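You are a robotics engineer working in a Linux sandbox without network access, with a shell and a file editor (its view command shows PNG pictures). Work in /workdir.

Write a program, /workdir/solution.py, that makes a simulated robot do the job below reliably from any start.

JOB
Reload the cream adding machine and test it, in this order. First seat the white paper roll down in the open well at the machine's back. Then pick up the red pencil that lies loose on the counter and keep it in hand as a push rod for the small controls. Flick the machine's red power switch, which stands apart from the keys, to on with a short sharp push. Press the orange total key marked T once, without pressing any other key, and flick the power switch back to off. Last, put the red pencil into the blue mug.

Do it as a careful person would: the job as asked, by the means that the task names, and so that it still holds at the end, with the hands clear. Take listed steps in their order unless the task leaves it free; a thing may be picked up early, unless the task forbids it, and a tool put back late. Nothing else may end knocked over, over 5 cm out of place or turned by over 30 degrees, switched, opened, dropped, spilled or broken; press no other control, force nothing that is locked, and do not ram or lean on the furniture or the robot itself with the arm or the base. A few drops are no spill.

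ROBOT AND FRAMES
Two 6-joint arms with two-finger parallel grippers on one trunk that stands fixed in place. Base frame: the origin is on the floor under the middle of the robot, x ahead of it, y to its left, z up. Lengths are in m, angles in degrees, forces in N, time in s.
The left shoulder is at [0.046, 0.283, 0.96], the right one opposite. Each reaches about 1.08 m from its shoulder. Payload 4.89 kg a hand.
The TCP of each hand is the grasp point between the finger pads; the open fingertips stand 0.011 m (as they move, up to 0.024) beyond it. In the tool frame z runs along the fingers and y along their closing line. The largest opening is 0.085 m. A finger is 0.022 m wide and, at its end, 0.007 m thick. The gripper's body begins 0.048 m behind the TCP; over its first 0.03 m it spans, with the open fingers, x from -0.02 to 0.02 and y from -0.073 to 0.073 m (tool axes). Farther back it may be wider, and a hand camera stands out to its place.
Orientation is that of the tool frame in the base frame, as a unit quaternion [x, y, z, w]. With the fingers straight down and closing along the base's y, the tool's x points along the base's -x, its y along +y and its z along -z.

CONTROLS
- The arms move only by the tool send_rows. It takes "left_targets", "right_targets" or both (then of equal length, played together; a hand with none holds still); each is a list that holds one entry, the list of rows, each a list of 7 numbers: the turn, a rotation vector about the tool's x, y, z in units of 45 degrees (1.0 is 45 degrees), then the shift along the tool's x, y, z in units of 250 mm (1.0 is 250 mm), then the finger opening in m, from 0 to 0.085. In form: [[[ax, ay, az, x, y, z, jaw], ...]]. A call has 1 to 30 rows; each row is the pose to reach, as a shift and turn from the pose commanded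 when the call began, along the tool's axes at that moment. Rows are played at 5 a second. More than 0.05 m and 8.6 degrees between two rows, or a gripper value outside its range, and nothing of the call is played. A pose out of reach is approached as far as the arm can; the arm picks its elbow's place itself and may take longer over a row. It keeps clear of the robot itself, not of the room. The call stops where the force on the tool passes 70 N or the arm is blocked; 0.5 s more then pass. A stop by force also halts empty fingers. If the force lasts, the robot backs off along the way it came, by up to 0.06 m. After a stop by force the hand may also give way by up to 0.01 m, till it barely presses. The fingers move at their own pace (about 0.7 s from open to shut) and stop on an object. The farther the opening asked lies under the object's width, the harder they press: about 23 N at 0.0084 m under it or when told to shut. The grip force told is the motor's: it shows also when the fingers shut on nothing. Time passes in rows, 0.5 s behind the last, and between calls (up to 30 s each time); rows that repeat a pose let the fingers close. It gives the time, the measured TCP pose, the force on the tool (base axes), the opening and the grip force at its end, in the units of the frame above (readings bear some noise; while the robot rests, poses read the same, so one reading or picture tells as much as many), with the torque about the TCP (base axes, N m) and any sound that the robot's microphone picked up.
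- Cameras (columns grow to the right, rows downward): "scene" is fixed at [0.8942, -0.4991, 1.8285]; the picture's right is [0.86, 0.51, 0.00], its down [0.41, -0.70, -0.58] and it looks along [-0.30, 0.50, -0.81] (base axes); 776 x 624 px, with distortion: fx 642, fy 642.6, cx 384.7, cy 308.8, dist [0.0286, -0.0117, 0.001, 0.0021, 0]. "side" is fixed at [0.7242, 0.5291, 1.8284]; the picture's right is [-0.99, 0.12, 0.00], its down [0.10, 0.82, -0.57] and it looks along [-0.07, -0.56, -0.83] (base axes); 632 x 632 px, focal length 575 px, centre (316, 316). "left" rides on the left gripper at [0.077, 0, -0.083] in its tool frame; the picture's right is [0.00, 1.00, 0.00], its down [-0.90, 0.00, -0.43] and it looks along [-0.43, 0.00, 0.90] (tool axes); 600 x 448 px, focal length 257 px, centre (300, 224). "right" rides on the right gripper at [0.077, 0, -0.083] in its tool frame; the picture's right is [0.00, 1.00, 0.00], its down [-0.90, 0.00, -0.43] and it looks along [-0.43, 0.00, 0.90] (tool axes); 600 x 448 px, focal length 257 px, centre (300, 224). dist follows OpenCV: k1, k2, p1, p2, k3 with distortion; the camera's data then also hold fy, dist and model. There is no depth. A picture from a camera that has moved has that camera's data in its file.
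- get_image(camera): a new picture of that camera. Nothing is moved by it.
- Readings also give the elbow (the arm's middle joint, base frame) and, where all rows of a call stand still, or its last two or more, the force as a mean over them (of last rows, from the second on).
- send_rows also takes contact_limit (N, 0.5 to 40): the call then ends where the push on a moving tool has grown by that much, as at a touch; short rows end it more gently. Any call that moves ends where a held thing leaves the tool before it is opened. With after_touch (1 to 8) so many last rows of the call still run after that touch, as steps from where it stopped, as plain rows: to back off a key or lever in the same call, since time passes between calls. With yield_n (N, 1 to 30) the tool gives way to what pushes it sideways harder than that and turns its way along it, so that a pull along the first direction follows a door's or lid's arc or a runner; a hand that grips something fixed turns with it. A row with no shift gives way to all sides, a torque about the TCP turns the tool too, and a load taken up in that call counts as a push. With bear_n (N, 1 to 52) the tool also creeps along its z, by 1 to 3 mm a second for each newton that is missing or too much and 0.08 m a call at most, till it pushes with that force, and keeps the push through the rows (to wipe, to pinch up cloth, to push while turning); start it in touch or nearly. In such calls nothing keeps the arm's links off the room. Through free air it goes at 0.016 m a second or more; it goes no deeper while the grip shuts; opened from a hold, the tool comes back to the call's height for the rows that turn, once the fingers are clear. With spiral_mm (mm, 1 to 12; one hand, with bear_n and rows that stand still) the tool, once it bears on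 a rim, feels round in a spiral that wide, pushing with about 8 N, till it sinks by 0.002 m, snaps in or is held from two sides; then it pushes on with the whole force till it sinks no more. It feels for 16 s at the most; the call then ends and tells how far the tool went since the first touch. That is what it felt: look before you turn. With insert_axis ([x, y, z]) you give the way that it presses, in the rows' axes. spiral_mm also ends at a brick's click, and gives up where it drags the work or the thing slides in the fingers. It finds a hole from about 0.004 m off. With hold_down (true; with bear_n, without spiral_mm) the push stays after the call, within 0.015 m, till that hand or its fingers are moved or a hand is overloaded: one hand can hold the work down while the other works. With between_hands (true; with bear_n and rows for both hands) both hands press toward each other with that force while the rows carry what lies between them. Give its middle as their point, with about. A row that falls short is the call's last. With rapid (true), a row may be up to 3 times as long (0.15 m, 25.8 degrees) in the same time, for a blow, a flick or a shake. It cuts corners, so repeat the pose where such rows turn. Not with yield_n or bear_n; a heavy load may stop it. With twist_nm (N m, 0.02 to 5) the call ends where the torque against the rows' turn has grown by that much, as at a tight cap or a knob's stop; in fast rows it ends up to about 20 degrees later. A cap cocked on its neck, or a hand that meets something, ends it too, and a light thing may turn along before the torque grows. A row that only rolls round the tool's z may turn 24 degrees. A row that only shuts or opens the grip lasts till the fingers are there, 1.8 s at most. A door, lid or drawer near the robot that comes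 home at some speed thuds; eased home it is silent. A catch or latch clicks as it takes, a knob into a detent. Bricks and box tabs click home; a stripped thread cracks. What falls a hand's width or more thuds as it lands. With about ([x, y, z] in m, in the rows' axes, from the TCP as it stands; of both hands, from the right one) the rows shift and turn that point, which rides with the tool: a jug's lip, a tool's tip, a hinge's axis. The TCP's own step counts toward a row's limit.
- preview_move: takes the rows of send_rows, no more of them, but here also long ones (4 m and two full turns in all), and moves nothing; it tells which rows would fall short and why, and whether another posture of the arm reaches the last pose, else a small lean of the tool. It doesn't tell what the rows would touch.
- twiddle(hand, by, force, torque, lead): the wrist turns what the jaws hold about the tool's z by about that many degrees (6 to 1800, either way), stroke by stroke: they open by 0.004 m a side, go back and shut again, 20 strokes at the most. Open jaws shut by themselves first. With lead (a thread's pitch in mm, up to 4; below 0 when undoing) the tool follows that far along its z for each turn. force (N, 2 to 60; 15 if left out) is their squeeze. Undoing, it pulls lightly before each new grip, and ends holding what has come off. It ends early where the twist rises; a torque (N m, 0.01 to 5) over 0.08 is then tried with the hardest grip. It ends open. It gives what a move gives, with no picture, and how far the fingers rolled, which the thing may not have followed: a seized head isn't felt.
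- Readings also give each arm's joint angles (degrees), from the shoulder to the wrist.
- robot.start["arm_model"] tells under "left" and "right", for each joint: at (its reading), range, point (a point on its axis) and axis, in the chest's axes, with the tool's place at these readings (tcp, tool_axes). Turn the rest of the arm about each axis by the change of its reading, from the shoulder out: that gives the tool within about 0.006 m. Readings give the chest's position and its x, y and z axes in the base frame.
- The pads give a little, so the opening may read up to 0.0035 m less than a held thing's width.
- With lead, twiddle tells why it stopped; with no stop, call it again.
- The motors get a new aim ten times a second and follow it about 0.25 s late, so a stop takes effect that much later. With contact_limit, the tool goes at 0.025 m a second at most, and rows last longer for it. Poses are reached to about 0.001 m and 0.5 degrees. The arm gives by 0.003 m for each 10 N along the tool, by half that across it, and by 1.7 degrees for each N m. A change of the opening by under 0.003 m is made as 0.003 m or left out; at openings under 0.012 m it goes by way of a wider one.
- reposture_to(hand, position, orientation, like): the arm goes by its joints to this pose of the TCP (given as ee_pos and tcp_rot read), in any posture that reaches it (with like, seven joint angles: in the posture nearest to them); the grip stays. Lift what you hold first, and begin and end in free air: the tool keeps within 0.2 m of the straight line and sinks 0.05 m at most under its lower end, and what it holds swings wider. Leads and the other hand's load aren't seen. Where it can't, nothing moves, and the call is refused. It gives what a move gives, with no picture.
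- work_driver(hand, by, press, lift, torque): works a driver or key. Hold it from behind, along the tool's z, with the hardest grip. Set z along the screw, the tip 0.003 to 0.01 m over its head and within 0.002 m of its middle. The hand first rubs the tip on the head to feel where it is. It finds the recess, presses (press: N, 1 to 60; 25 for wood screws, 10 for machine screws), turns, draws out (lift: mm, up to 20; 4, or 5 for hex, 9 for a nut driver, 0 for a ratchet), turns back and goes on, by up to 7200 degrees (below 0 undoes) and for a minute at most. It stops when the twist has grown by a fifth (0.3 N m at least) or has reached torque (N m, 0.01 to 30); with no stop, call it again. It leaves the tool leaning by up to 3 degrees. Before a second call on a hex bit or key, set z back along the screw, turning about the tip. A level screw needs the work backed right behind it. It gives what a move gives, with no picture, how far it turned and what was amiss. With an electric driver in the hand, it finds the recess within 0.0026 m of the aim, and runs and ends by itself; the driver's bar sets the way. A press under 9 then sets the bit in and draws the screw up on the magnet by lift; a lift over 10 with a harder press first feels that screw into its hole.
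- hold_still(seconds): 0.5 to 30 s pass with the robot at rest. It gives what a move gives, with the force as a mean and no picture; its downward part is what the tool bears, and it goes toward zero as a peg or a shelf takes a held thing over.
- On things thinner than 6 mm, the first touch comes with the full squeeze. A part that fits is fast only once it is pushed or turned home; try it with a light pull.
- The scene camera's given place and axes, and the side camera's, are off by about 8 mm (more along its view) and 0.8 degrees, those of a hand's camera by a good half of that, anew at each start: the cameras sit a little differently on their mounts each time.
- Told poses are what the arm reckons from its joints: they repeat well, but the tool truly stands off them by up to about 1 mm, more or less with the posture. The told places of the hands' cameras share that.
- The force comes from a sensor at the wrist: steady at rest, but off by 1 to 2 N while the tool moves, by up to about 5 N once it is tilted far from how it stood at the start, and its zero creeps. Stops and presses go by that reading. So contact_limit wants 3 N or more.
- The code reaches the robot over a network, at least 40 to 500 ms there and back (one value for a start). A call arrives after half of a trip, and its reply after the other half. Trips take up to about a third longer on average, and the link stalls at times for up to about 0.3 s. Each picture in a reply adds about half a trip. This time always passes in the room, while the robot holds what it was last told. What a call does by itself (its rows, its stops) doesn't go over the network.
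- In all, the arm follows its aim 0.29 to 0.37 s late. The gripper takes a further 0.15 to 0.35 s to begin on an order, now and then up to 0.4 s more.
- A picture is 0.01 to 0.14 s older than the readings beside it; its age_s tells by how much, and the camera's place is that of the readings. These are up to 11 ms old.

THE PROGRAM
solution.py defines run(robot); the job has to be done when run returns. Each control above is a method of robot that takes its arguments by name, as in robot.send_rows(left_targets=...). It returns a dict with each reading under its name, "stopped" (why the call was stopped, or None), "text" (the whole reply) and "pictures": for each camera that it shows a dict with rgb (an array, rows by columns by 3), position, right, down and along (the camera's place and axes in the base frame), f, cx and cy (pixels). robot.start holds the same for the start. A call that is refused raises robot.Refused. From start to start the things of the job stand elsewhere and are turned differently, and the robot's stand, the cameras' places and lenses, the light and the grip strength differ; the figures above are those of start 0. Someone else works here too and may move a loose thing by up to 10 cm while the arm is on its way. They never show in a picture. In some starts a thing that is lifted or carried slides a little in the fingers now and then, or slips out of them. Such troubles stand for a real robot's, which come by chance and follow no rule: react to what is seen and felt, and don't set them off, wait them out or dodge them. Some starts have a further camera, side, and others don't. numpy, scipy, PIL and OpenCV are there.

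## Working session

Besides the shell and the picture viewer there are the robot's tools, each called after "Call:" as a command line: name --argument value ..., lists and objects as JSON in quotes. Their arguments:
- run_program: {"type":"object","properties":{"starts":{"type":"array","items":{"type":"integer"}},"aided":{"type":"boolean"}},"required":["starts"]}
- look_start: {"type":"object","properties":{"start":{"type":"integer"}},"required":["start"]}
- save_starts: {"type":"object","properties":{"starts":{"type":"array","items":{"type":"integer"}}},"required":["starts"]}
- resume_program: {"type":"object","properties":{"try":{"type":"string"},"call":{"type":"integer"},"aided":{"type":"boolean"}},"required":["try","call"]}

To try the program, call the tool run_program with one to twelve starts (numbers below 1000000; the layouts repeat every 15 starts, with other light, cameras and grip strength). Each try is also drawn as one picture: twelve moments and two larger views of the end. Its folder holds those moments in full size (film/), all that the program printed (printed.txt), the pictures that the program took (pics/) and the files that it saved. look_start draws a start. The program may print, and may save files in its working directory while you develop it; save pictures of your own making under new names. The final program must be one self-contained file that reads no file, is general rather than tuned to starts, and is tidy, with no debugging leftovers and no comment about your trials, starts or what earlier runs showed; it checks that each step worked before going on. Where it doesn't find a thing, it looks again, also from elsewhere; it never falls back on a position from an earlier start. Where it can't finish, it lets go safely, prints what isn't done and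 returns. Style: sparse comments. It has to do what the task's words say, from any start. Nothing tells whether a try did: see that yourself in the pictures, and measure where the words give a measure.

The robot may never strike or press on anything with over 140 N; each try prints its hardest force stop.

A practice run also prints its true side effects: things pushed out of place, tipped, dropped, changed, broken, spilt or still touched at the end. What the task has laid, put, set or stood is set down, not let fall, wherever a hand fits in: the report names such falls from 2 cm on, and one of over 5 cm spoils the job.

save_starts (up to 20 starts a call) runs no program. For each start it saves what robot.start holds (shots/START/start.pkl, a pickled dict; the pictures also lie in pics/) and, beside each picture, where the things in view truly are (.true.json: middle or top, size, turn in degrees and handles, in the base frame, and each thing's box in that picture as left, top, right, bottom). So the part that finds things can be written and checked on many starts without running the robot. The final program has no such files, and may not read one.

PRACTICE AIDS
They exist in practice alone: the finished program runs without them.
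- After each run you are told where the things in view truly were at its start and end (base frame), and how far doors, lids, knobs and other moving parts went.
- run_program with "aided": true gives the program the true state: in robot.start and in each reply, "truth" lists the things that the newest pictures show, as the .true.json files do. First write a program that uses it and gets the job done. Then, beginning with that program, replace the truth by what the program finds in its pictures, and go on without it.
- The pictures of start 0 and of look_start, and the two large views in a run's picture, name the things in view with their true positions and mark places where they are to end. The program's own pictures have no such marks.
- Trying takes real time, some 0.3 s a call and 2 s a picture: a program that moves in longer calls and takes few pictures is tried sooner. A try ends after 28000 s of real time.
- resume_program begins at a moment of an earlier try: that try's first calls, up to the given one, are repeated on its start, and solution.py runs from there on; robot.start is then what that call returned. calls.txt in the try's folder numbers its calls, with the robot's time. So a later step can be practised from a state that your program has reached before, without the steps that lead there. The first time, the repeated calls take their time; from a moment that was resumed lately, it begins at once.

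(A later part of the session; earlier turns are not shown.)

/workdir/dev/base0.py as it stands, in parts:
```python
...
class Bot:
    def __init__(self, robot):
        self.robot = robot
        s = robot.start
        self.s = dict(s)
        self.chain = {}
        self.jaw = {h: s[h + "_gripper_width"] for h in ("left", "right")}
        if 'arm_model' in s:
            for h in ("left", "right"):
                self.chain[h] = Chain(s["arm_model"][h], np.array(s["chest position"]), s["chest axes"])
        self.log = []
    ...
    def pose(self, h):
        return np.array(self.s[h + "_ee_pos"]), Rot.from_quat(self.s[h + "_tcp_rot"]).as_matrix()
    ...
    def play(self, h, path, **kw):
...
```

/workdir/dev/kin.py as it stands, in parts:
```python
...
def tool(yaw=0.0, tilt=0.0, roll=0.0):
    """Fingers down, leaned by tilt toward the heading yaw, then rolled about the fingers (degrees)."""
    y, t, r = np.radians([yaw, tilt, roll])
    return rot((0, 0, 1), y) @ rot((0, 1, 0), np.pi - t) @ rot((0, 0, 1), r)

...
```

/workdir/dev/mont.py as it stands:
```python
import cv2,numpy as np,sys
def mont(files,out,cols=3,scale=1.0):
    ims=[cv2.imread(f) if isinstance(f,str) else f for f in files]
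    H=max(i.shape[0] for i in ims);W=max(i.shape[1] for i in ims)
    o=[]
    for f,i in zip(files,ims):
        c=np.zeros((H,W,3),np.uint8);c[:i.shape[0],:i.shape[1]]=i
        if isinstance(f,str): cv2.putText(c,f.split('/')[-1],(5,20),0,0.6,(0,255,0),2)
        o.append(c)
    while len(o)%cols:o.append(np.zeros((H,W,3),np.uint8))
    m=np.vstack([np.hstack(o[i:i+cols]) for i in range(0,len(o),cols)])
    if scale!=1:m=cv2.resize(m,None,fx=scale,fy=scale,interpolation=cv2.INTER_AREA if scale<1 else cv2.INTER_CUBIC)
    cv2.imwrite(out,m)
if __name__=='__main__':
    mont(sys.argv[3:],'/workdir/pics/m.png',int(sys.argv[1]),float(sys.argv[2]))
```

Call:
run_program --starts '[2,3,5,7]' --aided true

```text
start 2: the program crashed; ended at 0 s after 1 calls; force stops 0; side effects: none; picture: runs/005_start2/film.png
truly, at the start (base frame, m): paper roll middle [0.736, 0.337, 0.909], turned -52.0 degrees; adding machine roll well top [1.008, 0.12, 0.896], turned -90.0 degrees; pencil middle [0.689, -0.005, 0.883], turned 79.0 degrees; adding machine switch middle [0.87, 0.064, 0.921], slid to 0.0 (shut 0.0, open 0.012); adding machine total key middle [0.792, 0.096, 0.917], slid to -0.0 (shut 0.0, open 0.003); mug middle [0.693, -0.222, 0.927], turned -85.0 degrees
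truly, at the end (base frame, m): paper roll middle [0.736, 0.337, 0.909], turned -52.0 degrees; adding machine roll well top [1.008, 0.12, 0.896], turned -90.0 degrees; pencil middle [0.689, -0.005, 0.883], turned 79.0 degrees; adding machine switch middle [0.87, 0.064, 0.921], slid to 0.0 (shut 0.0, open 0.012); adding machine total key middle [0.792, 0.096, 0.917], slid to -0.0 (shut 0.0, open 0.003); mug middle [0.693, -0.222, 0.927], turned -85.0 degrees
truly, parts that move: adding machine switch slides from 0 (shut) to 12 (open) mm: 0 at the start, 0 to 0 on the way, 0 at the end; adding machine total key slides from 0 (shut) to 3 (open) mm: -0 at the start, -0 to -0 on the way, -0 at the end
Traceback (most recent call last):
  File "solution.py", line 132, in run
    b.line(H,k+(0.07,0.02,0.10),tool(0,5,0)); b.shot(H,'mach')
    ~~~~~~^^^^^^^^^^^^^^^^^^^^^^^^^^^^^^^^^^
  File "solution.py", line 104, in line
    return self.play(h, path, **kw)
           ~~~~~~~~~^^^^^^^^^^^^^^^
  File "solution.py", line 80, in play
    r = self.take(self.robot.send_rows(**{h + "_targets": [rows]}, **kw))
                  ~~~~~~~~~~~~~~~~~~~~^^^^^^^^^^^^^^^^^^^^^^^^^^^^^^^^^^
Refused: 0.0851 is not a number from 0 to 0.085

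start 3: the program crashed; ended at 0 s after 1 calls; force stops 0; side effects: none; picture: runs/005_start3/film.png
truly, at the start (base frame, m): paper roll middle [0.75, 0.35, 0.909], turned 0.0 degrees; adding machine roll well top [1.008, 0.12, 0.896], turned -90.0 degrees; pencil middle [0.78, -0.053, 0.883], turned 3.0 degrees; adding machine switch middle [0.87, 0.064, 0.921], slid to 0.0 (shut 0.0, open 0.012); adding machine total key middle [0.792, 0.096, 0.917], slid to -0.0 (shut 0.0, open 0.003); mug middle [0.7, -0.214, 0.927], turned 84.0 degrees; blank card middle [0.735, 0.32, 0.88], turned -90.0 degrees; adding machine zero key middle [0.792, 0.154, 0.917], slid to -0.0 (shut 0.0, open 0.003); adding machine one key middle [0.818, 0.18, 0.917], slid to -0.0 (shut 0.0, open 0.003); adding machine two key middle [0.818, 0.154, 0.917], slid to -0.0 (shut 0.0, open 0.003); adding machine three key middle [0.818, 0.128, 0.917], slid to -0.0 (shut 0.0, open 0.003); adding machine plus key middle [0.818, 0.096, 0.917], slid to -0.0 (shut 0.0, open 0.003); adding machine four key middle [0.844, 0.18, 0.917], slid to -0.0 (shut 0.0, open 0.003); adding machine five key middle [0.844, 0.154, 0.917], slid to -0.0 (shut 0.0, open 0.003); adding machine six key middle [0.844, 0.128, 0.917], slid to -0.0 (shut 0.0, open 0.003); adding machine minus key middle [0.844, 0.096, 0.917], slid to -0.0 (shut 0.0, open 0.003)
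truly, at the end (base frame, m): paper roll middle [0.75, 0.35, 0.909], turned 0.0 degrees; adding machine roll well top [1.008, 0.12, 0.896], turned -90.0 degrees; pencil middle [0.78, -0.053, 0.883], turned 3.0 degrees; adding machine switch middle [0.87, 0.064, 0.921], slid to 0.0 (shut 0.0, open 0.012); adding machine total key middle [0.792, 0.096, 0.917], slid to -0.0 (shut 0.0, open 0.003); mug middle [0.7, -0.214, 0.927], turned 84.0 degrees; blank card middle [0.735, 0.32, 0.88], turned -90.0 degrees; adding machine zero key middle [0.792, 0.154, 0.917], slid to -0.0 (shut 0.0, open 0.003); adding machine one key middle [0.818, 0.18, 0.917], slid to -0.0 (shut 0.0, open 0.003); adding machine two key middle [0.818, 0.154, 0.917], slid to -0.0 (shut 0.0, open 0.003); adding machine three key middle [0.818, 0.128, 0.917], slid to -0.0 (shut 0.0, open 0.003); adding machine plus key middle [0.818, 0.096, 0.917], slid to -0.0 (shut 0.0, open 0.003); adding machine four key middle [0.844, 0.18, 0.917], slid to -0.0 (shut 0.0, open 0.003); adding machine five key middle [0.844, 0.154, 0.917], slid to -0.0 (shut 0.0, open 0.003); adding machine six key middle [0.844, 0.128, 0.917], slid to -0.0 (shut 0.0, open 0.003); adding machine minus key middle [0.844, 0.096, 0.917], slid to -0.0 (shut 0.0, open 0.003)
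truly, parts that move: adding machine switch slides from 0 (shut) to 12 (open) mm: 0 at the start, 0 to 0 on the way, 0 at the end; adding machine total key slides from 0 (shut) to 3 (open) mm: -0 at the start, -0 to -0 on the way, -0 at the end; adding machine zero key slides from 0 (shut) to 3 (open) mm: -0 at the start, -0 to -0 on the way, -0 at the end; adding machine one key slides from 0 (shut) to 3 (open) mm: -0 at the start, -0 to -0 on the way, -0 at the end; adding machine two key slides from 0 (shut) to 3 (open) mm: -0 at the start, -0 to -0 on the way, -0 at the end; adding machine three key slides from 0 (shut) to 3 (open) mm: -0 at the start, -0 to -0 on the way, -0 at the end; adding machine plus key slides from 0 (shut) to 3 (open) mm: -0 at the start, -0 to -0 on the way, -0 at the end; adding machine four key slides from 0 (shut) to 3 (open) mm: -0 at the start, -0 to -0 on the way, -0 at the end
Traceback (most recent call last):
  File "solution.py", line 132, in run
    b.line(H,k+(0.07,0.02,0.10),tool(0,5,0)); b.shot(H,'mach')
    ~~~~~~^^^^^^^^^^^^^^^^^^^^^^^^^^^^^^^^^^
  File "solution.py", line 104, in line
    return self.play(h, path, **kw)
           ~~~~~~~~~^^^^^^^^^^^^^^^
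  File "solution.py", line 80, in play
    r = self.take(self.robot.send_rows(**{h + "_targets": [rows]}, **kw))
                  ~~~~~~~~~~~~~~~~~~~~^^^^^^^^^^^^^^^^^^^^^^^^^^^^^^^^^^
Refused: 0.0852 is not a number from 0 to 0.085

start 5: the program crashed; ended at 0 s after 1 calls; force stops 0; side effects: none; picture: runs/005_start5/film.png
truly, at the start (base frame, m): paper roll middle [0.693, 0.323, 0.909], turned 158.0 degrees; adding machine roll well top [0.958, 0.12, 0.896], turned -90.0 degrees; pencil middle [0.625, 0.039, 0.883], turned -98.0 degrees; adding machine switch middle [0.82, 0.064, 0.921], slid to 0.0 (shut 0.0, open 0.012); adding machine total key middle [0.742, 0.096, 0.917], slid to -0.0 (shut 0.0, open 0.003); mug middle [0.648, -0.162, 0.927], turned 0.0 degrees; blank card middle [0.685, 0.32, 0.88], turned -90.0 degrees; adding machine zero key middle [0.742, 0.154, 0.917], slid to -0.0 (shut 0.0, open 0.003); adding machine one key middle [0.768, 0.18, 0.917], slid to -0.0 (shut 0.0, open 0.003); adding machine two key middle [0.768, 0.154, 0.917], slid to -0.0 (shut 0.0, open 0.003); adding machine three key middle [0.768, 0.128, 0.917], slid to -0.0 (shut 0.0, open 0.003); adding machine four key middle [0.794, 0.18, 0.917], slid to -0.0 (shut 0.0, open 0.003)
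truly, at the end (base frame, m): paper roll middle [0.693, 0.323, 0.909], turned 158.0 degrees; adding machine roll well top [0.958, 0.12, 0.896], turned -90.0 degrees; pencil middle [0.625, 0.039, 0.883], turned -98.0 degrees; adding machine switch middle [0.82, 0.064, 0.921], slid to 0.0 (shut 0.0, open 0.012); adding machine total key middle [0.742, 0.096, 0.917], slid to -0.0 (shut 0.0, open 0.003); mug middle [0.648, -0.162, 0.927], turned 0.0 degrees; blank card middle [0.685, 0.32, 0.88], turned -90.0 degrees; adding machine zero key middle [0.742, 0.154, 0.917], slid to -0.0 (shut 0.0, open 0.003); adding machine one key middle [0.768, 0.18, 0.917], slid to -0.0 (shut 0.0, open 0.003); adding machine two key middle [0.768, 0.154, 0.917], slid to -0.0 (shut 0.0, open 0.003); adding machine three key middle [0.768, 0.128, 0.917], slid to -0.0 (shut 0.0, open 0.003); adding machine four key middle [0.794, 0.18, 0.917], slid to -0.0 (shut 0.0, open 0.003)
truly, parts that move: adding machine switch slides from 0 (shut) to 12 (open) mm: 0 at the start, 0 to 0 on the way, 0 at the end; adding machine total key slides from 0 (shut) to 3 (open) mm: -0 at the start, -0 to -0 on the way, -0 at the end; adding machine zero key slides from 0 (shut) to 3 (open) mm: -0 at the start, -0 to -0 on the way, -0 at the end; adding machine one key slides from 0 (shut) to 3 (open) mm: -0 at the start, -0 to -0 on the way, -0 at the end; adding machine two key slides from 0 (shut) to 3 (open) mm: -0 at the start, -0 to -0 on the way, -0 at the end; adding machine three key slides from 0 (shut) to 3 (open) mm: -0 at the start, -0 to -0 on the way, -0 at the end; adding machine four key slides from 0 (shut) to 3 (open) mm: -0 at the start, -0 to -0 on the way, -0 at the end
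Traceback (most recent call last):
  File "solution.py", line 132, in run
    b.line(H,k+(0.07,0.02,0.10),tool(0,5,0)); b.shot(H,'mach')
    ~~~~~~^^^^^^^^^^^^^^^^^^^^^^^^^^^^^^^^^^
  File "solution.py", line 104, in line
    return self.play(h, path, **kw)
           ~~~~~~~~~^^^^^^^^^^^^^^^
  File "solution.py", line 80, in play
    r = self.take(self.robot.send_rows(**{h + "_targets": [rows]}, **kw))
                  ~~~~~~~~~~~~~~~~~~~~^^^^^^^^^^^^^^^^^^^^^^^^^^^^^^^^^^
Refused: 0.0852 is not a number from 0 to 0.085

start 7: the program crashed; ended at 0 s after 1 calls; force stops 0; side effects: none; picture: runs/005_start7/film.png
truly, at the start (base frame, m): paper roll middle [0.7, 0.35, 0.909], turned 0.0 degrees; adding machine roll well top [0.958, 0.12, 0.896], turned -90.0 degrees; pencil middle [0.637, -0.013, 0.883], turned -114.0 degrees; adding machine switch middle [0.82, 0.064, 0.921], slid to 0.0 (shut 0.0, open 0.012); adding machine total key middle [0.742, 0.096, 0.917], slid to -0.0 (shut 0.0, open 0.003); mug middle [0.646, -0.248, 0.927], turned -84.0 degrees; blank card middle [0.685, 0.32, 0.88], turned -90.0 degrees; adding machine zero key middle [0.742, 0.154, 0.917], slid to -0.0 (shut 0.0, open 0.003); adding machine one key middle [0.768, 0.18, 0.917], slid to -0.0 (shut 0.0, open 0.003); adding machine two key middle [0.768, 0.154, 0.917], slid to -0.0 (shut 0.0, open 0.003); adding machine four key middle [0.794, 0.18, 0.917], slid to -0.0 (shut 0.0, open 0.003); adding machine three key middle [0.768, 0.128, 0.917], slid to -0.0 (shut 0.0, open 0.003); blank card middle [0.775, 0.32, 0.88], turned -90.0 degrees; adding machine five key middle [0.794, 0.154, 0.917], slid to -0.0 (shut 0.0, open 0.003); adding machine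 plus key middle [0.768, 0.096, 0.917], slid to -0.0 (shut 0.0, open 0.003); adding machine six key middle [0.794, 0.128, 0.917], slid to -0.0 (shut 0.0, open 0.003)
truly, at the end (base frame, m): paper roll middle [0.7, 0.35, 0.909], turned 0.0 degrees; adding machine roll well top [0.958, 0.12, 0.896], turned -90.0 degrees; pencil middle [0.637, -0.013, 0.883], turned -114.0 degrees; adding machine switch middle [0.82, 0.064, 0.921], slid to 0.0 (shut 0.0, open 0.012); adding machine total key middle [0.742, 0.096, 0.917], slid to -0.0 (shut 0.0, open 0.003); mug middle [0.646, -0.248, 0.927], turned -84.0 degrees; blank card middle [0.685, 0.32, 0.88], turned -90.0 degrees; adding machine zero key middle [0.742, 0.154, 0.917], slid to -0.0 (shut 0.0, open 0.003); adding machine one key middle [0.768, 0.18, 0.917], slid to -0.0 (shut 0.0, open 0.003); adding machine two key middle [0.768, 0.154, 0.917], slid to -0.0 (shut 0.0, open 0.003); adding machine four key middle [0.794, 0.18, 0.917], slid to -0.0 (shut 0.0, open 0.003); adding machine three key middle [0.768, 0.128, 0.917], slid to -0.0 (shut 0.0, open 0.003); blank card middle [0.775, 0.32, 0.88], turned -90.0 degrees; adding machine five key middle [0.794, 0.154, 0.917], slid to -0.0 (shut 0.0, open 0.003); adding machine plus key middle [0.768, 0.096, 0.917], slid to -0.0 (shut 0.0, open 0.003); adding machine six key middle [0.794, 0.128, 0.917], slid to -0.0 (shut 0.0, open 0.003)
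truly, parts that move: adding machine switch slides from 0 (shut) to 12 (open) mm: 0 at the start, 0 to 0 on the way, 0 at the end; adding machine total key slides from 0 (shut) to 3 (open) mm: -0 at the start, -0 to -0 on the way, -0 at the end; adding machine zero key slides from 0 (shut) to 3 (open) mm: -0 at the start, -0 to -0 on the way, -0 at the end; adding machine one key slides from 0 (shut) to 3 (open) mm: -0 at the start, -0 to -0 on the way, -0 at the end; adding machine two key slides from 0 (shut) to 3 (open) mm: -0 at the start, -0 to -0 on the way, -0 at the end; adding machine four key slides from 0 (shut) to 3 (open) mm: -0 at the start, -0 to -0 on the way, -0 at the end; adding machine three key slides from 0 (shut) to 3 (open) mm: -0 at the start, -0 to -0 on the way, -0 at the end; adding machine five key slides from 0 (shut) to 3 (open) mm: -0 at the start, -0 to -0 on the way, -0 at the end
Traceback (most recent call last):
  File "solution.py", line 132, in run
    b.line(H,k+(0.07,0.02,0.10),tool(0,5,0)); b.shot(H,'mach')
    ~~~~~~^^^^^^^^^^^^^^^^^^^^^^^^^^^^^^^^^^
  File "solution.py", line 104, in line
    return self.play(h, path, **kw)
           ~~~~~~~~~^^^^^^^^^^^^^^^
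  File "solution.py", line 80, in play
    r = self.take(self.robot.send_rows(**{h + "_targets": [rows]}, **kw))
                  ~~~~~~~~~~~~~~~~~~~~^^^^^^^^^^^^^^^^^^^^^^^^^^^^^^^^^^
Refused: 0.0851 is not a number from 0 to 0.085
```

```bash
cd /workdir/dev && sed -i 's/self.jaw = {h: s\[h + "_gripper_width"\]/self.jaw = {h: min(0.085, s[h + "_gripper_width"])/' base0.py && cat kin.py base0.py e3.py > ../solution.py
```

```text
(no output)
```

Call:
run_program --starts '[2,3,5]' --aided true

```text
start 2: the program ran to its end; ended at 111 s after 78 calls; force stops 0; side effects: adder was pushed out of place; picture: runs/006_start2/film.png
truly, at the start (base frame, m): paper roll middle [0.736, 0.337, 0.909], turned -52.0 degrees; adding machine roll well top [1.008, 0.12, 0.896], turned -90.0 degrees; pencil middle [0.689, -0.005, 0.883], turned 79.0 degrees; adding machine switch middle [0.87, 0.064, 0.921], slid to 0.0 (shut 0.0, open 0.012); adding machine total key middle [0.792, 0.096, 0.917], slid to -0.0 (shut 0.0, open 0.003); mug middle [0.693, -0.222, 0.927], turned -85.0 degrees
truly, at the end (base frame, m): paper roll middle [1.089, 0.275, 0.909], turned -102.0 degrees; adding machine roll well top [1.009, 0.034, 0.896], turned -105.0 degrees; pencil middle [0.707, -0.189, 0.961], turned -145.0 degrees; adding machine switch middle [0.861, 0.016, 0.921], slid to 0.0 (shut 0.0, open 0.012); adding machine total key middle [0.794, 0.067, 0.917], slid to -0.0 (shut 0.0, open 0.003); mug middle [0.693, -0.222, 0.927], turned -85.0 degrees; luggage tag pouch middle [0.73, -0.41, 0.88], turned -90.0 degrees; adding machine zero key middle [0.809, 0.123, 0.917], slid to -0.0 (shut 0.0, open 0.003); adding machine plus key middle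 [0.819, 0.06, 0.917], slid to -0.0 (shut 0.0, open 0.003); adding machine three key middle [0.827, 0.091, 0.917], slid to -0.0 (shut 0.0, open 0.003); laminator front upper roller middle [0.888, -0.22, 0.917], turned to -0.0 degrees (shut 0.0, open 360.0); adding machine two key middle [0.834, 0.116, 0.917], slid to -0.0 (shut 0.0, open 0.003); laminator front lower roller middle [0.888, -0.22, 0.901], turned to 0.0 degrees (shut 0.0, open 360.0); adding machine one key middle [0.841, 0.141, 0.917], slid to -0.0 (shut 0.0, open 0.003); adding machine minus key middle [0.844, 0.053, 0.917], slid to -0.0 (shut 0.0, open 0.003); adding machine six key middle [0.853, 0.084, 0.917], slid to -0.0 (shut 0.0, open 0.003)
truly, parts that move: adding machine switch slides from 0 (shut) to 12 (open) mm: 0 at the start, 0 to 0 on the way, 0 at the end; adding machine total key slides from 0 (shut) to 3 (open) mm: -0 at the start, -0 to -0 on the way, -0 at the end; adding machine nine key slides from 0 (shut) to 3 (open) mm: -0 at the start, -0 to -0 on the way, -0 at the end; adding machine six key slides from 0 (shut) to 3 (open) mm: -0 at the start, -0 to -0 on the way, -0 at the end; adding machine clear key slides from 0 (shut) to 3 (open) mm: -0 at the start, -0 to -0 on the way, -0 at the end; adding machine minus key slides from 0 (shut) to 3 (open) mm: -0 at the start, -0 to -0 on the way, -0 at the end; adding machine eight key slides from 0 (shut) to 3 (open) mm: -0 at the start, -0 to -0 on the way, -0 at the end; adding machine five key slides from 0 (shut) to 3 (open) mm: -0 at the start, -0 to -0 on the way, -0 at the end
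 hand) [0.6814, -0.0443, 0.9044] F [1.0, -0.8, 1.3] 0.0205 0.1 []
grip 50.6  [0.6814, -0.0443, 0.9045] F [1.0, -0.9, 1.2] 0.0079 36.8 []
lift 52.2  [0.6808, -0.045, 1.0333] F [0.8, -0.7, 0.3] 0.0079 36.9 []
{'centre': [0.689, -0.006, 1.012], 'yaw': 79.0, 'tilt': 0, 'foot_top_z': [1.009, 1.016]}
q1 [ 29.8  55.2  45.9 149.2 113.1  19.4]
ready 57.4  [0.8783, 0.107, 0.9826] F [1.1, -1.7, 0.3] 0.0079 36.4 []
{'centre': [0.919, 0.107, 1.0], 'yaw': 0.0, 'tilt': 52, 'foot_top_z': [0.929, 1.071]}
flick 59.2  [0.8793, 0.0696, 0.9935] F [1.0, -1.8, -0.3] 0.0079 36.6 ['heard: click']
{'centre': [0.861, 0.016, 0.921], 'now': 0.0} {'centre': [0.92, 0.07, 1.012], 'yaw': 0.0, 'tilt': 52, 'foot_top_z': [0.941, 1.083]}
over key 64.2  [0.7908, 0.0963, 0.9772] F [2.2, -1.1, -0.2] 0.0079 36.7 []
key 0 65.9  [0.7907, 0.0961, 0.976] F [2.1, -0.6, -0.4] 0.0079 37.5 []
key 1 67.2  [0.7907, 0.0963, 0.975] F [2.3, -1.2, 0.0] 0.0079 37.3 []
key 2 68.7  [0.7906, 0.0962, 0.9741] F [2.1, -0.9, -0.2] 0.0079 36.4 []
key 3 70.1  [0.7907, 0.0962, 0.9729] F [1.8, -1.3, -0.1] 0.0079 36.6 []
key 4 71.5  [0.7906, 0.0962, 0.972] F [1.7, -0.6, -0.4] 0.0079 36.8 []
key 5 72.8  [0.7907, 0.0961, 0.9711] F [1.9, -1.0, -0.2] 0.0079 37.2 []
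key 6 74.2  [0.7909, 0.0964, 0.9699] F [1.6, -0.9, -0.8] 0.0079 37.0 []
key 7 75.6  [0.7908, 0.0961, 0.969] F [1.1, -1.2, -0.1] 0.0079 36.3 []
key 8 77.0  [0.7907, 0.0961, 0.9679] F [1.7, -1.3, 0.2] 0.0079 36.5 []
key 9 78.4  [0.7906, 0.0961, 0.9675] F [2.1, -1.1, 1.8] 0.0079 37.0 []
ready 82.5  [0.8787, 0.009, 0.9822] F [1.4, -1.1, 0.1] 0.0079 36.6 []
{'centre': [0.92, 0.009, 1.0], 'yaw': 0.0, 'tilt': 52, 'foot_top_z': [0.929, 1.071]}
flick 84.3  [0.8792, 0.0463, 0.9931] F [1.4, -1.9, -0.9] 0.0079 36.8 ['heard: click']
{'centre': [0.861, 0.016, 0.921], 'now': 0.0} {'centre': [0.921, 0.046, 1.012], 'yaw': 0.0, 'tilt': 51, 'foot_top_z': [0.941, 1.082]}
{'centre': [0.693, -0.222, 0.927], 'yaw': -85.0, 'tilt': 0, 'foot_top_z': [0.88, 0.975]}
q1 [ 12.8  26.3  57.4  85.9  80.3 -77. ]
q1 [ -5.2   4.6 110.6 171.5  54.9 159. ]
over mug 100.1  [0.7239, -0.1798, 1.1228] F [1.4, -0.2, 0.5] 0.0079 36.6 []
{'centre': [0.725, -0.18, 1.077], 'yaw': -145.0, 'tilt': 64, 'foot_top_z': [0.997, 1.158]}
in mug 106.2 stopped in row 14 (right hand) [0.7078, -0.1913, 1.0122] F [1.7, -0.4, 1.7] 0.0079 37.3 []
{'centre': [0.708, -0.191, 0.967], 'yaw': -145.0, 'tilt': 64, 'foot_top_z': [0.887, 1.047]}
{'centre': [0.707, -0.189, 0.961], 'yaw': -145.0, 'tilt': 59, 'foot_top_z': [0.886, 1.035]}

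start 3: the program ran to its end; ended at 100 s after 78 calls; force stops 0; side effects: adder was pushed out of place; picture: runs/006_start3/film.png
truly, at the start (base frame, m): paper roll middle [0.75, 0.35, 0.909], turned 0.0 degrees; adding machine roll well top [1.008, 0.12, 0.896], turned -90.0 degrees; pencil middle [0.78, -0.053, 0.883], turned 3.0 degrees; adding machine switch middle [0.87, 0.064, 0.921], slid to 0.0 (shut 0.0, open 0.012); adding machine total key middle [0.792, 0.096, 0.917], slid to -0.0 (shut 0.0, open 0.003); mug middle [0.7, -0.214, 0.927], turned 84.0 degrees; blank card middle [0.735, 0.32, 0.88], turned -90.0 degrees; adding machine zero key middle [0.792, 0.154, 0.917], slid to -0.0 (shut 0.0, open 0.003); adding machine one key middle [0.818, 0.18, 0.917], slid to -0.0 (shut 0.0, open 0.003); adding machine two key middle [0.818, 0.154, 0.917], slid to -0.0 (shut 0.0, open 0.003); adding machine three key middle [0.818, 0.128, 0.917], slid to -0.0 (shut 0.0, open 0.003); adding machine plus key middle [0.818, 0.096, 0.917], slid to -0.0 (shut 0.0, open 0.003); adding machine four key middle [0.844, 0.18, 0.917], slid to -0.0 (shut 0.0, open 0.003); adding machine five key middle [0.844, 0.154, 0.917], slid to -0.0 (shut 0.0, open 0.003); adding machine six key middle [0.844, 0.128, 0.917], slid to -0.0 (shut 0.0, open 0.003); adding machine minus key middle [0.844, 0.096, 0.917], slid to -0.0 (shut 0.0, open 0.003)
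truly, at the end (base frame, m): paper roll middle [0.981, 0.42, 0.91], turned 105.0 degrees; adding machine roll well top [1.008, 0.031, 0.896], turned -105.0 degrees; pencil middle [0.714, -0.22, 0.96], turned -145.0 degrees; adding machine switch middle [0.86, 0.014, 0.921], slid to 0.0 (shut 0.0, open 0.012); adding machine total key middle [0.794, 0.065, 0.917], slid to -0.0 (shut 0.0, open 0.003); mug middle [0.7, -0.214, 0.927], turned 84.0 degrees; luggage tag pouch middle [0.73, -0.41, 0.88], turned -90.0 degrees; adding machine plus key middle [0.819, 0.058, 0.917], slid to -0.0 (shut 0.0, open 0.003); adding machine zero key middle [0.809, 0.121, 0.917], slid to -0.0 (shut 0.0, open 0.003); adding machine three key middle [0.827, 0.089, 0.917], slid to -0.0 (shut 0.0, open 0.003); laminator front upper roller middle [0.888, -0.22, 0.917], turned to -0.0 degrees (shut 0.0, open 360.0); adding machine two key middle [0.834, 0.114, 0.917], slid to -0.0 (shut 0.0, open 0.003); adding machine minus key middle [0.844, 0.051, 0.917], slid to -0.0 (shut 0.0, open 0.003); laminator front lower roller middle [0.888, -0.22, 0.901], turned to 0.0 degrees (shut 0.0, open 360.0); adding machine six key middle [0.852, 0.082, 0.917], slid to -0.0 (shut 0.0, open 0.003); luggage tag pouch middle [0.83, -0.41, 0.88], turned -90.0 degrees
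truly, parts that move: adding machine switch slides from 0 (shut) to 12 (open) mm: 0 at the start, 0 to 0 on the way, 0 at the end; adding machine total key slides from 0 (shut) to 3 (open) mm: -0 at the start, -0 to -0 on the way, -0 at the end; adding machine zero key slides from 0 (shut) to 3 (open) mm: -0 at the start, -0 to -0 on the way, -0 at the end; adding machine one key slides from 0 (shut) to 3 (open) mm: -0 at the start, -0 to -0 on the way, -0 at the end; adding machine two key slides from 0 (shut) to 3 (open) mm: -0 at the start, -0 to -0 on the way, -0 at the end; adding machine three key slides from 0 (shut) to 3 (open) mm: -0 at the start, -0 to -0 on the way, -0 at the end; adding machine plus key slides from 0 (shut) to 3 (open) mm: -0 at the start, -0 to -0 on the way, -0 at the end; adding machine four key slides from 0 (shut) to 3 (open) mm: -0 at the start, -0 to -0 on the way, -0 at the end
, -0.053, 0.883], 'yaw': 3.0, 'tilt': 0, 'foot_top_z': [0.88, 0.887]}
touch 43.3 stopped in row 14 (right hand) [0.7395, -0.0554, 0.9034] F [0.1, 0.3, 0.5] 0.02 0.1 []
grip 45.6  [0.7395, -0.0553, 0.9035] F [-0.2, 0.6, 0.1] 0.008 40.2 []
lift 47.1  [0.7392, -0.0553, 1.0329] F [0.1, 0.0, -0.9] 0.008 39.3 []
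{'centre': [0.779, -0.054, 1.013], 'yaw': 3.0, 'tilt': 0, 'foot_top_z': [1.009, 1.016]}
ready 50.6  [0.8779, 0.1069, 0.983] F [-1.0, 0.6, 0.2] 0.008 39.8 []
{'centre': [0.92, 0.106, 1.002], 'yaw': 0.0, 'tilt': 52, 'foot_top_z': [0.931, 1.073]}
flick 52.2  [0.8779, 0.0691, 0.994] F [-1.2, 0.3, 0.3] 0.008 39.5 []
{'centre': [0.86, 0.014, 0.921], 'now': 0.0} {'centre': [0.919, 0.068, 1.013], 'yaw': 0.0, 'tilt': 52, 'foot_top_z': [0.942, 1.084]}
over key 56.5  [0.7899, 0.0964, 0.9777] F [-2.1, 0.7, -0.1] 0.008 39.4 []
key 0 58.0  [0.7901, 0.0962, 0.9765] F [-1.8, 0.7, 0.0] 0.008 39.8 []
key 1 59.3  [0.7901, 0.0964, 0.9757] F [-1.3, 1.2, 0.2] 0.008 39.7 []
key 2 60.6  [0.79, 0.0963, 0.9746] F [-1.7, 1.3, 0.6] 0.008 39.9 []
key 3 61.9  [0.7903, 0.0962, 0.9737] F [-1.5, 0.9, 0.8] 0.008 40.2 []
key 4 63.1  [0.7902, 0.0964, 0.9727] F [-1.8, 0.4, 0.7] 0.008 39.5 []
key 5 64.4  [0.7902, 0.0965, 0.9715] F [-1.8, 0.7, 0.5] 0.008 39.2 []
key 6 65.7  [0.79, 0.0963, 0.9706] F [-1.9, 1.3, 0.3] 0.008 39.4 []
key 7 67.0  [0.79, 0.0963, 0.9694] F [-2.2, 0.8, 0.1] 0.008 39.7 []
key 8 68.3  [0.79, 0.0963, 0.9685] F [-2.2, 0.6, 0.4] 0.008 40.0 []
key 9 69.6  [0.7911, 0.0962, 0.9676] F [-2.3, 0.7, 0.6] 0.008 40.1 []
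ready 73.1  [0.8796, 0.0092, 0.9821] F [-2.1, 0.7, -0.2] 0.008 40.0 []
{'centre': [0.921, 0.008, 1.001], 'yaw': 0.0, 'tilt': 52, 'foot_top_z': [0.93, 1.072]}
flick 74.7  [0.8794, 0.0459, 0.9934] F [-1.2, 0.4, -0.2] 0.008 40.1 []
{'centre': [0.86, 0.014, 0.921], 'now': 0.0} {'centre': [0.921, 0.045, 1.013], 'yaw': 0.0, 'tilt': 52, 'foot_top_z': [0.942, 1.084]}
{'centre': [0.7, -0.214, 0.927], 'yaw': 84.0, 'tilt': 0, 'foot_top_z': [0.88, 0.975]}
q1 [ 15.1  29.4  52.7  84.8  80.4 -74.7]
q1 [ -8.9   4.5 110.5 169.7  51.8 156.4]
over mug 90.0  [0.7305, -0.2107, 1.1235] F [-1.7, -0.1, 0.2] 0.008 39.7 []
{'centre': [0.731, -0.211, 1.079], 'yaw': -145.0, 'tilt': 63, 'foot_top_z': [0.999, 1.158]}
in mug 95.7 stopped in row 14 (right hand) [0.715, -0.2213, 1.0107] F [-1.1, 0.7, 0.0] 0.008 40.4 []
{'centre': [0.716, -0.222, 0.966], 'yaw': -145.0, 'tilt': 63, 'foot_top_z': [0.887, 1.046]}
{'centre': [0.714, -0.22, 0.96], 'yaw': -145.0, 'tilt': 55, 'foot_top_z': [0.887, 1.034]}

start 5: the program ran to its end; ended at 119 s after 78 calls; force stops 0; side effects: adder was pushed out of place; picture: runs/006_start5/film.png
truly, at the start (base frame, m): paper roll middle [0.693, 0.323, 0.909], turned 158.0 degrees; adding machine roll well top [0.958, 0.12, 0.896], turned -90.0 degrees; pencil middle [0.625, 0.039, 0.883], turned -98.0 degrees; adding machine switch middle [0.82, 0.064, 0.921], slid to 0.0 (shut 0.0, open 0.012); adding machine total key middle [0.742, 0.096, 0.917], slid to -0.0 (shut 0.0, open 0.003); mug middle [0.648, -0.162, 0.927], turned 0.0 degrees; blank card middle [0.685, 0.32, 0.88], turned -90.0 degrees; adding machine zero key middle [0.742, 0.154, 0.917], slid to -0.0 (shut 0.0, open 0.003); adding machine one key middle [0.768, 0.18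, 0.917], slid to -0.0 (shut 0.0, open 0.003); adding machine two key middle [0.768, 0.154, 0.917], slid to -0.0 (shut 0.0, open 0.003); adding machine three key middle [0.768, 0.128, 0.917], slid to -0.0 (shut 0.0, open 0.003); adding machine four key middle [0.794, 0.18, 0.917], slid to -0.0 (shut 0.0, open 0.003)
truly, at the end (base frame, m): paper roll middle [0.944, 0.396, 0.91], turned -76.0 degrees; adding machine roll well top [0.961, 0.032, 0.896], turned -106.0 degrees; pencil middle [0.684, 0.115, 0.883], turned -98.0 degrees; adding machine switch middle [0.813, 0.016, 0.921], slid to 0.0 (shut 0.0, open 0.012); adding machine total key middle [0.747, 0.069, 0.917], slid to -0.0 (shut 0.0, open 0.003); mug middle [0.648, -0.162, 0.927], turned 0.0 degrees; adding machine zero key middle [0.763, 0.124, 0.917], slid to -0.0 (shut 0.0, open 0.003); laminator front upper roller middle [0.838, -0.22, 0.917], turned to -0.0 degrees (shut 0.0, open 360.0); adding machine three key middle [0.781, 0.092, 0.917], slid to -0.0 (shut 0.0, open 0.003); adding machine two key middle [0.788, 0.117, 0.917], slid to -0.0 (shut 0.0, open 0.003); adding machine plus key middle [0.772, 0.061, 0.917], slid to -0.0 (shut 0.0, open 0.003); luggage tag pouch middle [0.68, -0.41, 0.88], turned -90.0 degrees; adding machine one key middle [0.795, 0.142, 0.917], slid to -0.0 (shut 0.0, open 0.003); laminator front lower roller middle [0.838, -0.22, 0.901], turned to 0.0 degrees (shut 0.0, open 360.0); laminator switch middle [0.86, -0.129, 0.962], slid to 0.0 (shut 0.0, open 0.012); adding machine six key middle [0.806, 0.085, 0.917], slid to -0.0 (shut 0.0, open 0.003)
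truly, parts that move: adding machine switch slides from 0 (shut) to 12 (open) mm: 0 at the start, 0 to 0 on the way, 0 at the end; adding machine total key slides from 0 (shut) to 3 (open) mm: -0 at the start, -0 to -0 on the way, -0 at the end; adding machine zero key slides from 0 (shut) to 3 (open) mm: -0 at the start, -0 to -0 on the way, -0 at the end; adding machine one key slides from 0 (shut) to 3 (open) mm: -0 at the start, -0 to -0 on the way, -0 at the end; adding machine two key slides from 0 (shut) to 3 (open) mm: -0 at the start, -0 to -0 on the way, -0 at the end; adding machine three key slides from 0 (shut) to 3 (open) mm: -0 at the start, -0 to -0 on the way, -0 at the end; adding machine four key slides from 0 (shut) to 3 (open) mm: -0 at the start, -0 to -0 on the way, -0 at the end; adding machine nine key slides from 0 (shut) to 3 (open) mm: -0 at the start, -0 to -0 on the way, -0 at the end
 0.883], 'yaw': -99.0, 'tilt': 0, 'foot_top_z': [0.88, 0.887]}
touch 50.9 stopped in row 14 (right hand) [0.6307, 0.0786, 0.9034] F [0.0, -0.5, 0.9] 0.0204 0.1 []
grip 53.2  [0.6307, 0.0793, 0.9038] F [0.1, -0.3, 0.4] 0.0 20.7 []
lift 54.9  [0.6304, 0.0792, 1.0327] F [0.0, -0.2, -0.3] 0.0 20.7 []
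{'centre': [0.684, 0.115, 0.883], 'yaw': -98.0, 'tilt': 0, 'foot_top_z': [0.88, 0.887]}
q1 [ 31.7  48.7  58.2 154.3 114.4  20.8]
ready 61.1  [0.8292, 0.1072, 0.9813] F [-0.8, -2.2, -0.9] 0.0 20.8 []
{'centre': [0.684, 0.115, 0.883], 'yaw': -98.0, 'tilt': 0, 'foot_top_z': [0.88, 0.887]}
flick 63.1  [0.8293, 0.0697, 0.9933] F [-1.3, -1.9, -1.4] 0.0 21.0 []
{'centre': [0.813, 0.016, 0.921], 'now': 0.0} {'centre': [0.684, 0.115, 0.883], 'yaw': -98.0, 'tilt': 0, 'foot_top_z': [0.88, 0.887]}
over key 68.5  [0.7408, 0.096, 0.977] F [-1.6, -2.7, -1.1] 0.0 20.6 []
key 0 70.4  [0.7411, 0.0961, 0.9761] F [-1.5, -2.6, -1.1] 0.0 21.5 []
key 1 71.9  [0.7409, 0.0962, 0.9752] F [-1.4, -2.7, -0.9] 0.0 20.6 []
key 2 73.4  [0.7408, 0.0961, 0.974] F [-1.6, -2.7, -0.9] 0.0 20.4 []
key 3 74.9  [0.7409, 0.096, 0.9729] F [-1.8, -2.8, -1.1] 0.0 20.9 []
key 4 76.4  [0.7408, 0.096, 0.9719] F [-1.8, -2.7, -1.1] 0.0 20.7 []
key 5 77.9  [0.7407, 0.0962, 0.9712] F [-1.6, -2.8, -1.1] 0.0 21.2 []
key 6 79.4  [0.7407, 0.0961, 0.9701] F [-1.3, -2.3, -1.2] 0.0 20.6 []
key 7 80.9  [0.7409, 0.0958, 0.9691] F [-1.7, -2.8, -1.3] 0.0 20.6 []
key 8 82.5  [0.7407, 0.0959, 0.9682] F [-1.7, -2.6, -0.7] 0.0 21.2 []
key 9 84.0  [0.7408, 0.0958, 0.9669] F [-1.4, -2.5, -0.8] 0.0 20.3 []
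ready 88.1  [0.8287, 0.0092, 0.9817] F [-0.9, -1.7, -0.8] 0.0 20.7 []
{'centre': [0.684, 0.115, 0.883], 'yaw': -98.0, 'tilt': 0, 'foot_top_z': [0.88, 0.887]}
flick 90.2  [0.8284, 0.0465, 0.9929] F [-1.0, -1.7, -1.7] 0.0 21.1 []
{'centre': [0.813, 0.016, 0.921], 'now': 0.0} {'centre': [0.684, 0.115, 0.883], 'yaw': -98.0, 'tilt': 0, 'foot_top_z': [0.88, 0.887]}
{'centre': [0.648, -0.162, 0.927], 'yaw': 0.0, 'tilt': 0, 'foot_top_z': [0.88, 0.975]}
q1 [ 10.3  15.2  72.6  89.6  80.2 -79.5]
q1 [  0.   -1.8 117.5 173.8  59.3 162.4]
over mug 106.5  [0.6621, -0.1385, 1.1233] F [-2.1, -1.7, -1.7] 0.0 21.0 []
{'centre': [0.684, 0.115, 0.883], 'yaw': -98.0, 'tilt': 0, 'foot_top_z': [0.88, 0.887]}
in mug 113.7  [0.6467, -0.1501, 1.0037] F [-2.2, -2.0, -1.4] 0.0 20.2 []
{'centre': [0.684, 0.115, 0.883], 'yaw': -98.0, 'tilt': 0, 'foot_top_z': [0.88, 0.887]}
{'centre': [0.684, 0.115, 0.883], 'yaw': -98.0, 'tilt': 0, 'foot_top_z': [0.88, 0.887]}
```

```bash
cd /workdir; for s in 2 3 5; do sed -n 5,19p runs/006_start$s/printed.txt | cut -c1-170; echo; done; python3 - <<'E'
import pickle,sys
sys.path.insert(0,'dev')
from mont import mont
ims=[]
for s in (2,3,5):
    L=pickle.load(open(f'runs/006_start{s}/log.pkl','rb'))
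    ims+=[l['pic']['rgb'][...,::-1] for l in L if l['tag'] in('rollheld',)][:3]
mont(ims,'pics/m.png',3,0.8)
E
```

```text
at roll 17.3  [0.7313, 0.3351, 0.9259] F [-3.5, 0.5, -2.9] 0.0851 0.0 []
grip 19.7  [0.7313, 0.3353, 0.9255] F [-3.2, 0.7, -2.5] 0.0592 29.8 []
{'centre': [0.736, 0.337, 0.909], 'yaw': -52.0, 'tilt': 0, 'foot_top_z': [0.881, 0.938]}
side 22.9  [0.9283, 0.2713, 0.9447] F [-2.3, 0.4, -4.3] 0.0592 30.1 []
None
{'centre': [0.933, 0.272, 0.929], 'yaw': -69.0, 'tilt': 0, 'foot_top_z': [0.9, 0.958]}
over 26.9  [1.0024, 0.1213, 0.998] F [-2.2, 0.1, -3.6] 0.0592 30.7 []
{'centre': [1.008, 0.122, 0.982], 'yaw': -72.0, 'tilt': 1, 'foot_top_z': [0.953, 1.011]}
down 29.0 stopped in row 6 (left hand):  [1.0023, 0.1214, 0.9909] F [-2.6, 0.6, -2.2] 0.0592 30.0 []
{'centre': [1.007, 0.122, 0.975], 'yaw': -72.0, 'tilt': 1, 'foot_top_z': [0.946, 1.004]}
{'centre': [1.089, 0.275, 0.909], 'yaw': -102.0, 'tilt': 90, 'foot_top_z': [0.874, 0.945]}
q1 [ 20.5  32.3  67.2  99.4  90.  -58.5]
{'centre': [0.689, -0.005, 0.883], 'yaw': 79.0, 'tilt': 0, 'foot_top_z': [0.88, 0.887]}
{'centre': [0.689, -0.005, 0.883], 'yaw': 79.0, 'tilt': 0, 'foot_top_z': [0.88, 0.887]}
touch 48.2 stopped in row 13 (right hand) [0.6814, -0.0443, 0.9044] F [1.0, -0.8, 1.3] 0.0205 0.1 []

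at roll 17.6  [0.7452, 0.348, 0.9268] F [-1.3, -0.6, -1.8] 0.0852 0.1 []
grip 19.9  [0.7453, 0.3481, 0.9264] F [-1.7, -0.5, -2.2] 0.0596 32.4 []
{'centre': [0.75, 0.35, 0.909], 'yaw': 0.0, 'tilt': 0, 'foot_top_z': [0.881, 0.938]}
side 22.8  [0.9302, 0.2746, 0.9454] F [0.1, 0.0, -2.5] 0.0596 32.6 []
None
{'centre': [0.935, 0.275, 0.929], 'yaw': -16.0, 'tilt': 1, 'foot_top_z': [0.9, 0.957]}
over 25.7  [1.0023, 0.1195, 0.9995] F [-1.1, 0.1, -1.8] 0.0596 32.9 []
{'centre': [1.007, 0.12, 0.982], 'yaw': -20.0, 'tilt': 0, 'foot_top_z': [0.953, 1.011]}
down 27.5 stopped in row 6 (left hand):  [1.0024, 0.1195, 0.9918] F [-0.8, 0.9, -0.4] 0.0596 32.5 []
{'centre': [1.007, 0.12, 0.975], 'yaw': -20.0, 'tilt': 0, 'foot_top_z': [0.946, 1.003]}
{'centre': [0.981, 0.42, 0.91], 'yaw': 105.0, 'tilt': 90, 'foot_top_z': [0.872, 0.948]}
{'centre': [0.78, -0.053, 0.883], 'yaw': 3.0, 'tilt': 0, 'foot_top_z': [0.88, 0.887]}
{'centre': [0.78, -0.053, 0.883], 'yaw': 3.0, 'tilt': 0, 'foot_top_z': [0.88, 0.887]}
touch 43.3 stopped in row 14 (right hand) [0.7395, -0.0554, 0.9034] F [0.1, 0.3, 0.5] 0.02 0.1 []
grip 45.6  [0.7395, -0.0553, 0.9035] F [-0.2, 0.6, 0.1] 0.008 40.2 []

at roll 17.9  [0.6891, 0.3222, 0.9258] F [-1.1, -0.5, 1.9] 0.0852 0.1 []
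grip 20.4  [0.6891, 0.3219, 0.926] F [-1.2, 0.0, 2.2] 0.06 25.7 []
{'centre': [0.693, 0.323, 0.909], 'yaw': 158.0, 'tilt': 0, 'foot_top_z': [0.881, 0.938]}
side 23.9  [0.8804, 0.2701, 0.9451] F [-0.9, 0.4, 0.4] 0.06 24.9 []
None
{'centre': [0.885, 0.27, 0.929], 'yaw': 142.0, 'tilt': 1, 'foot_top_z': [0.9, 0.957]}
over 27.4  [0.9544, 0.1202, 0.999] F [-0.9, -0.3, -0.4] 0.06 25.5 []
{'centre': [0.958, 0.12, 0.982], 'yaw': 138.0, 'tilt': 1, 'foot_top_z': [0.953, 1.011]}
down 29.6 stopped in row 5 (left hand):  [0.9542, 0.1203, 0.992] F [-0.6, -0.6, 2.7] 0.06 25.1 []
{'centre': [0.958, 0.12, 0.975], 'yaw': 138.0, 'tilt': 1, 'foot_top_z': [0.946, 1.004]}
{'centre': [0.944, 0.396, 0.91], 'yaw': -76.0, 'tilt': 90, 'foot_top_z': [0.868, 0.952]}
q1 [ 31.   37.2  59.2  96.4  90.  129. ]
{'centre': [0.625, 0.039, 0.883], 'yaw': -98.0, 'tilt': 0, 'foot_top_z': [0.88, 0.887]}
{'centre': [0.665, 0.091, 0.883], 'yaw': -99.0, 'tilt': 0, 'foot_top_z': [0.88, 0.887]}
touch 50.9 stopped in row 14 (right hand) [0.6307, 0.0786, 0.9034] F [0.0, -0.5, 0.9] 0.0204 0.1 []
```

View /workdir/pics/m.png

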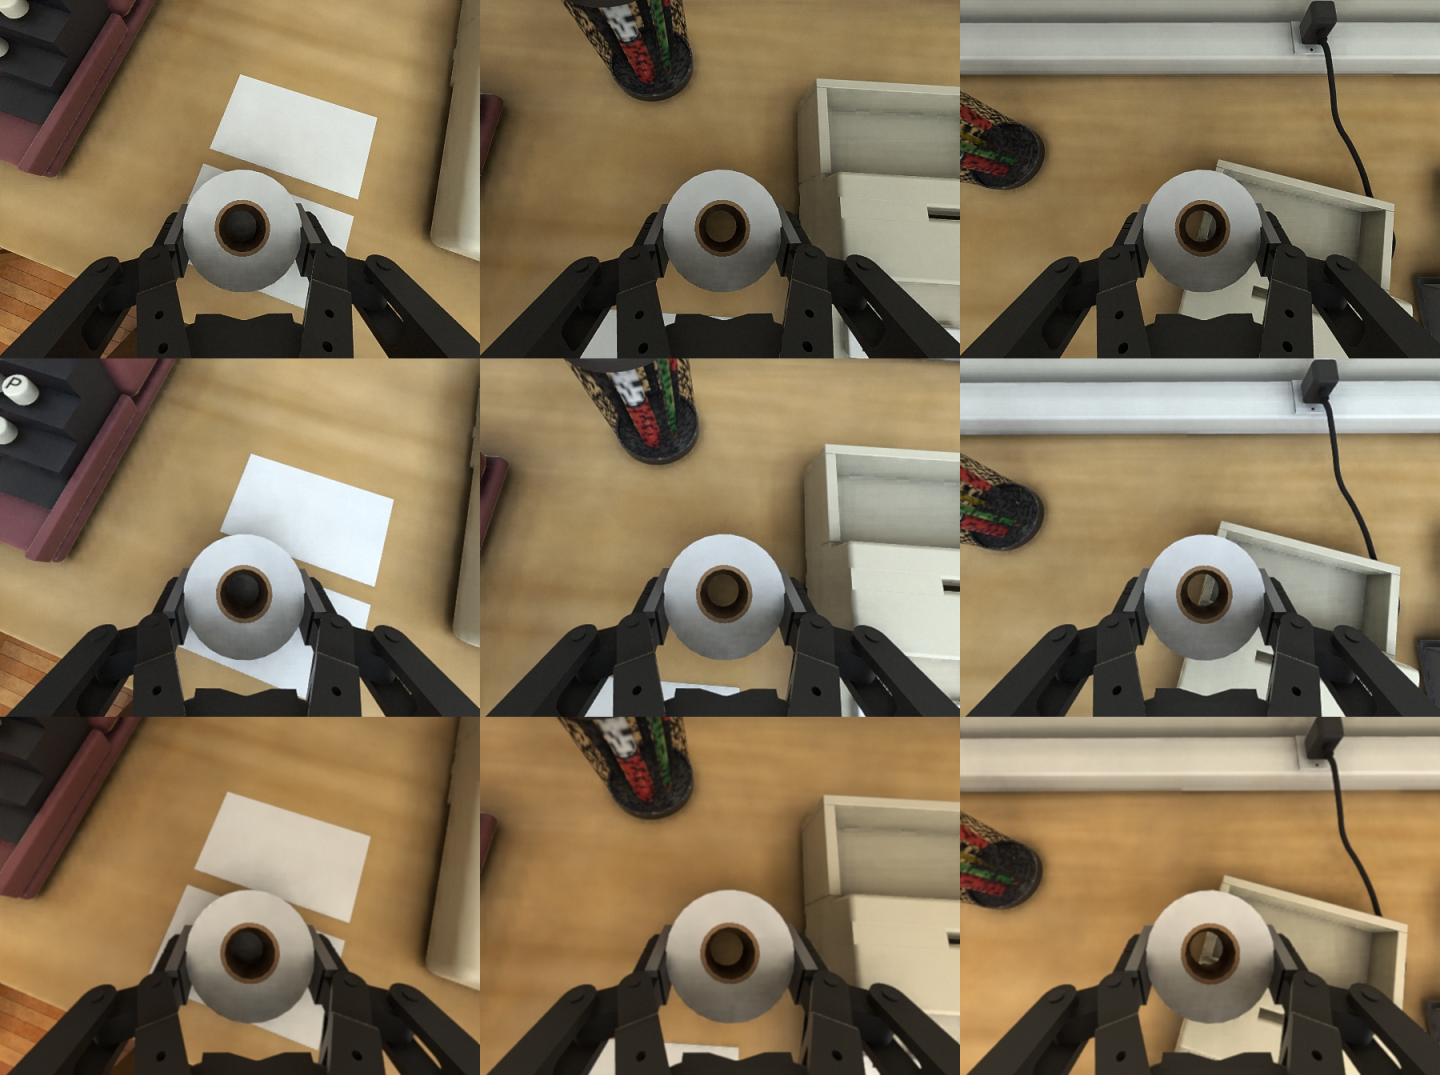

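```bash
cd /workdir/dev && sed -n 13,19p ../runs/006_start3/calls.txt; cat > e4.py <<'E'
def run(robot):
    b = Bot(robot); b.jaw['left']=0.05
    print('arm_model' in robot.start, robot.start['left_joint angles'], robot.start['left_ee_pos'])
    p0,R0=b.pose('left'); R=tool(0,38,180); p=np.array([1.003,0.266,0.9995])
    path=[(p0+(p-p0)*i/3,R,0.05) for i in (1,2,3)]
    r=b.play('left',path)
    print('\n'.join(l for l in r['text'].split('\n') if not l.startswith(('right','chest'))), '\nSTOP', r['stopped'])
E
cat kin.py base0.py e4.py > ../solution.py
```

```text
13 19.9 s get_image
14 20.9 s send_rows
15 22.8 s send_rows
16 22.9 s get_image
17 24.0 s send_rows
18 25.7 s send_rows
19 25.8 s get_image
```

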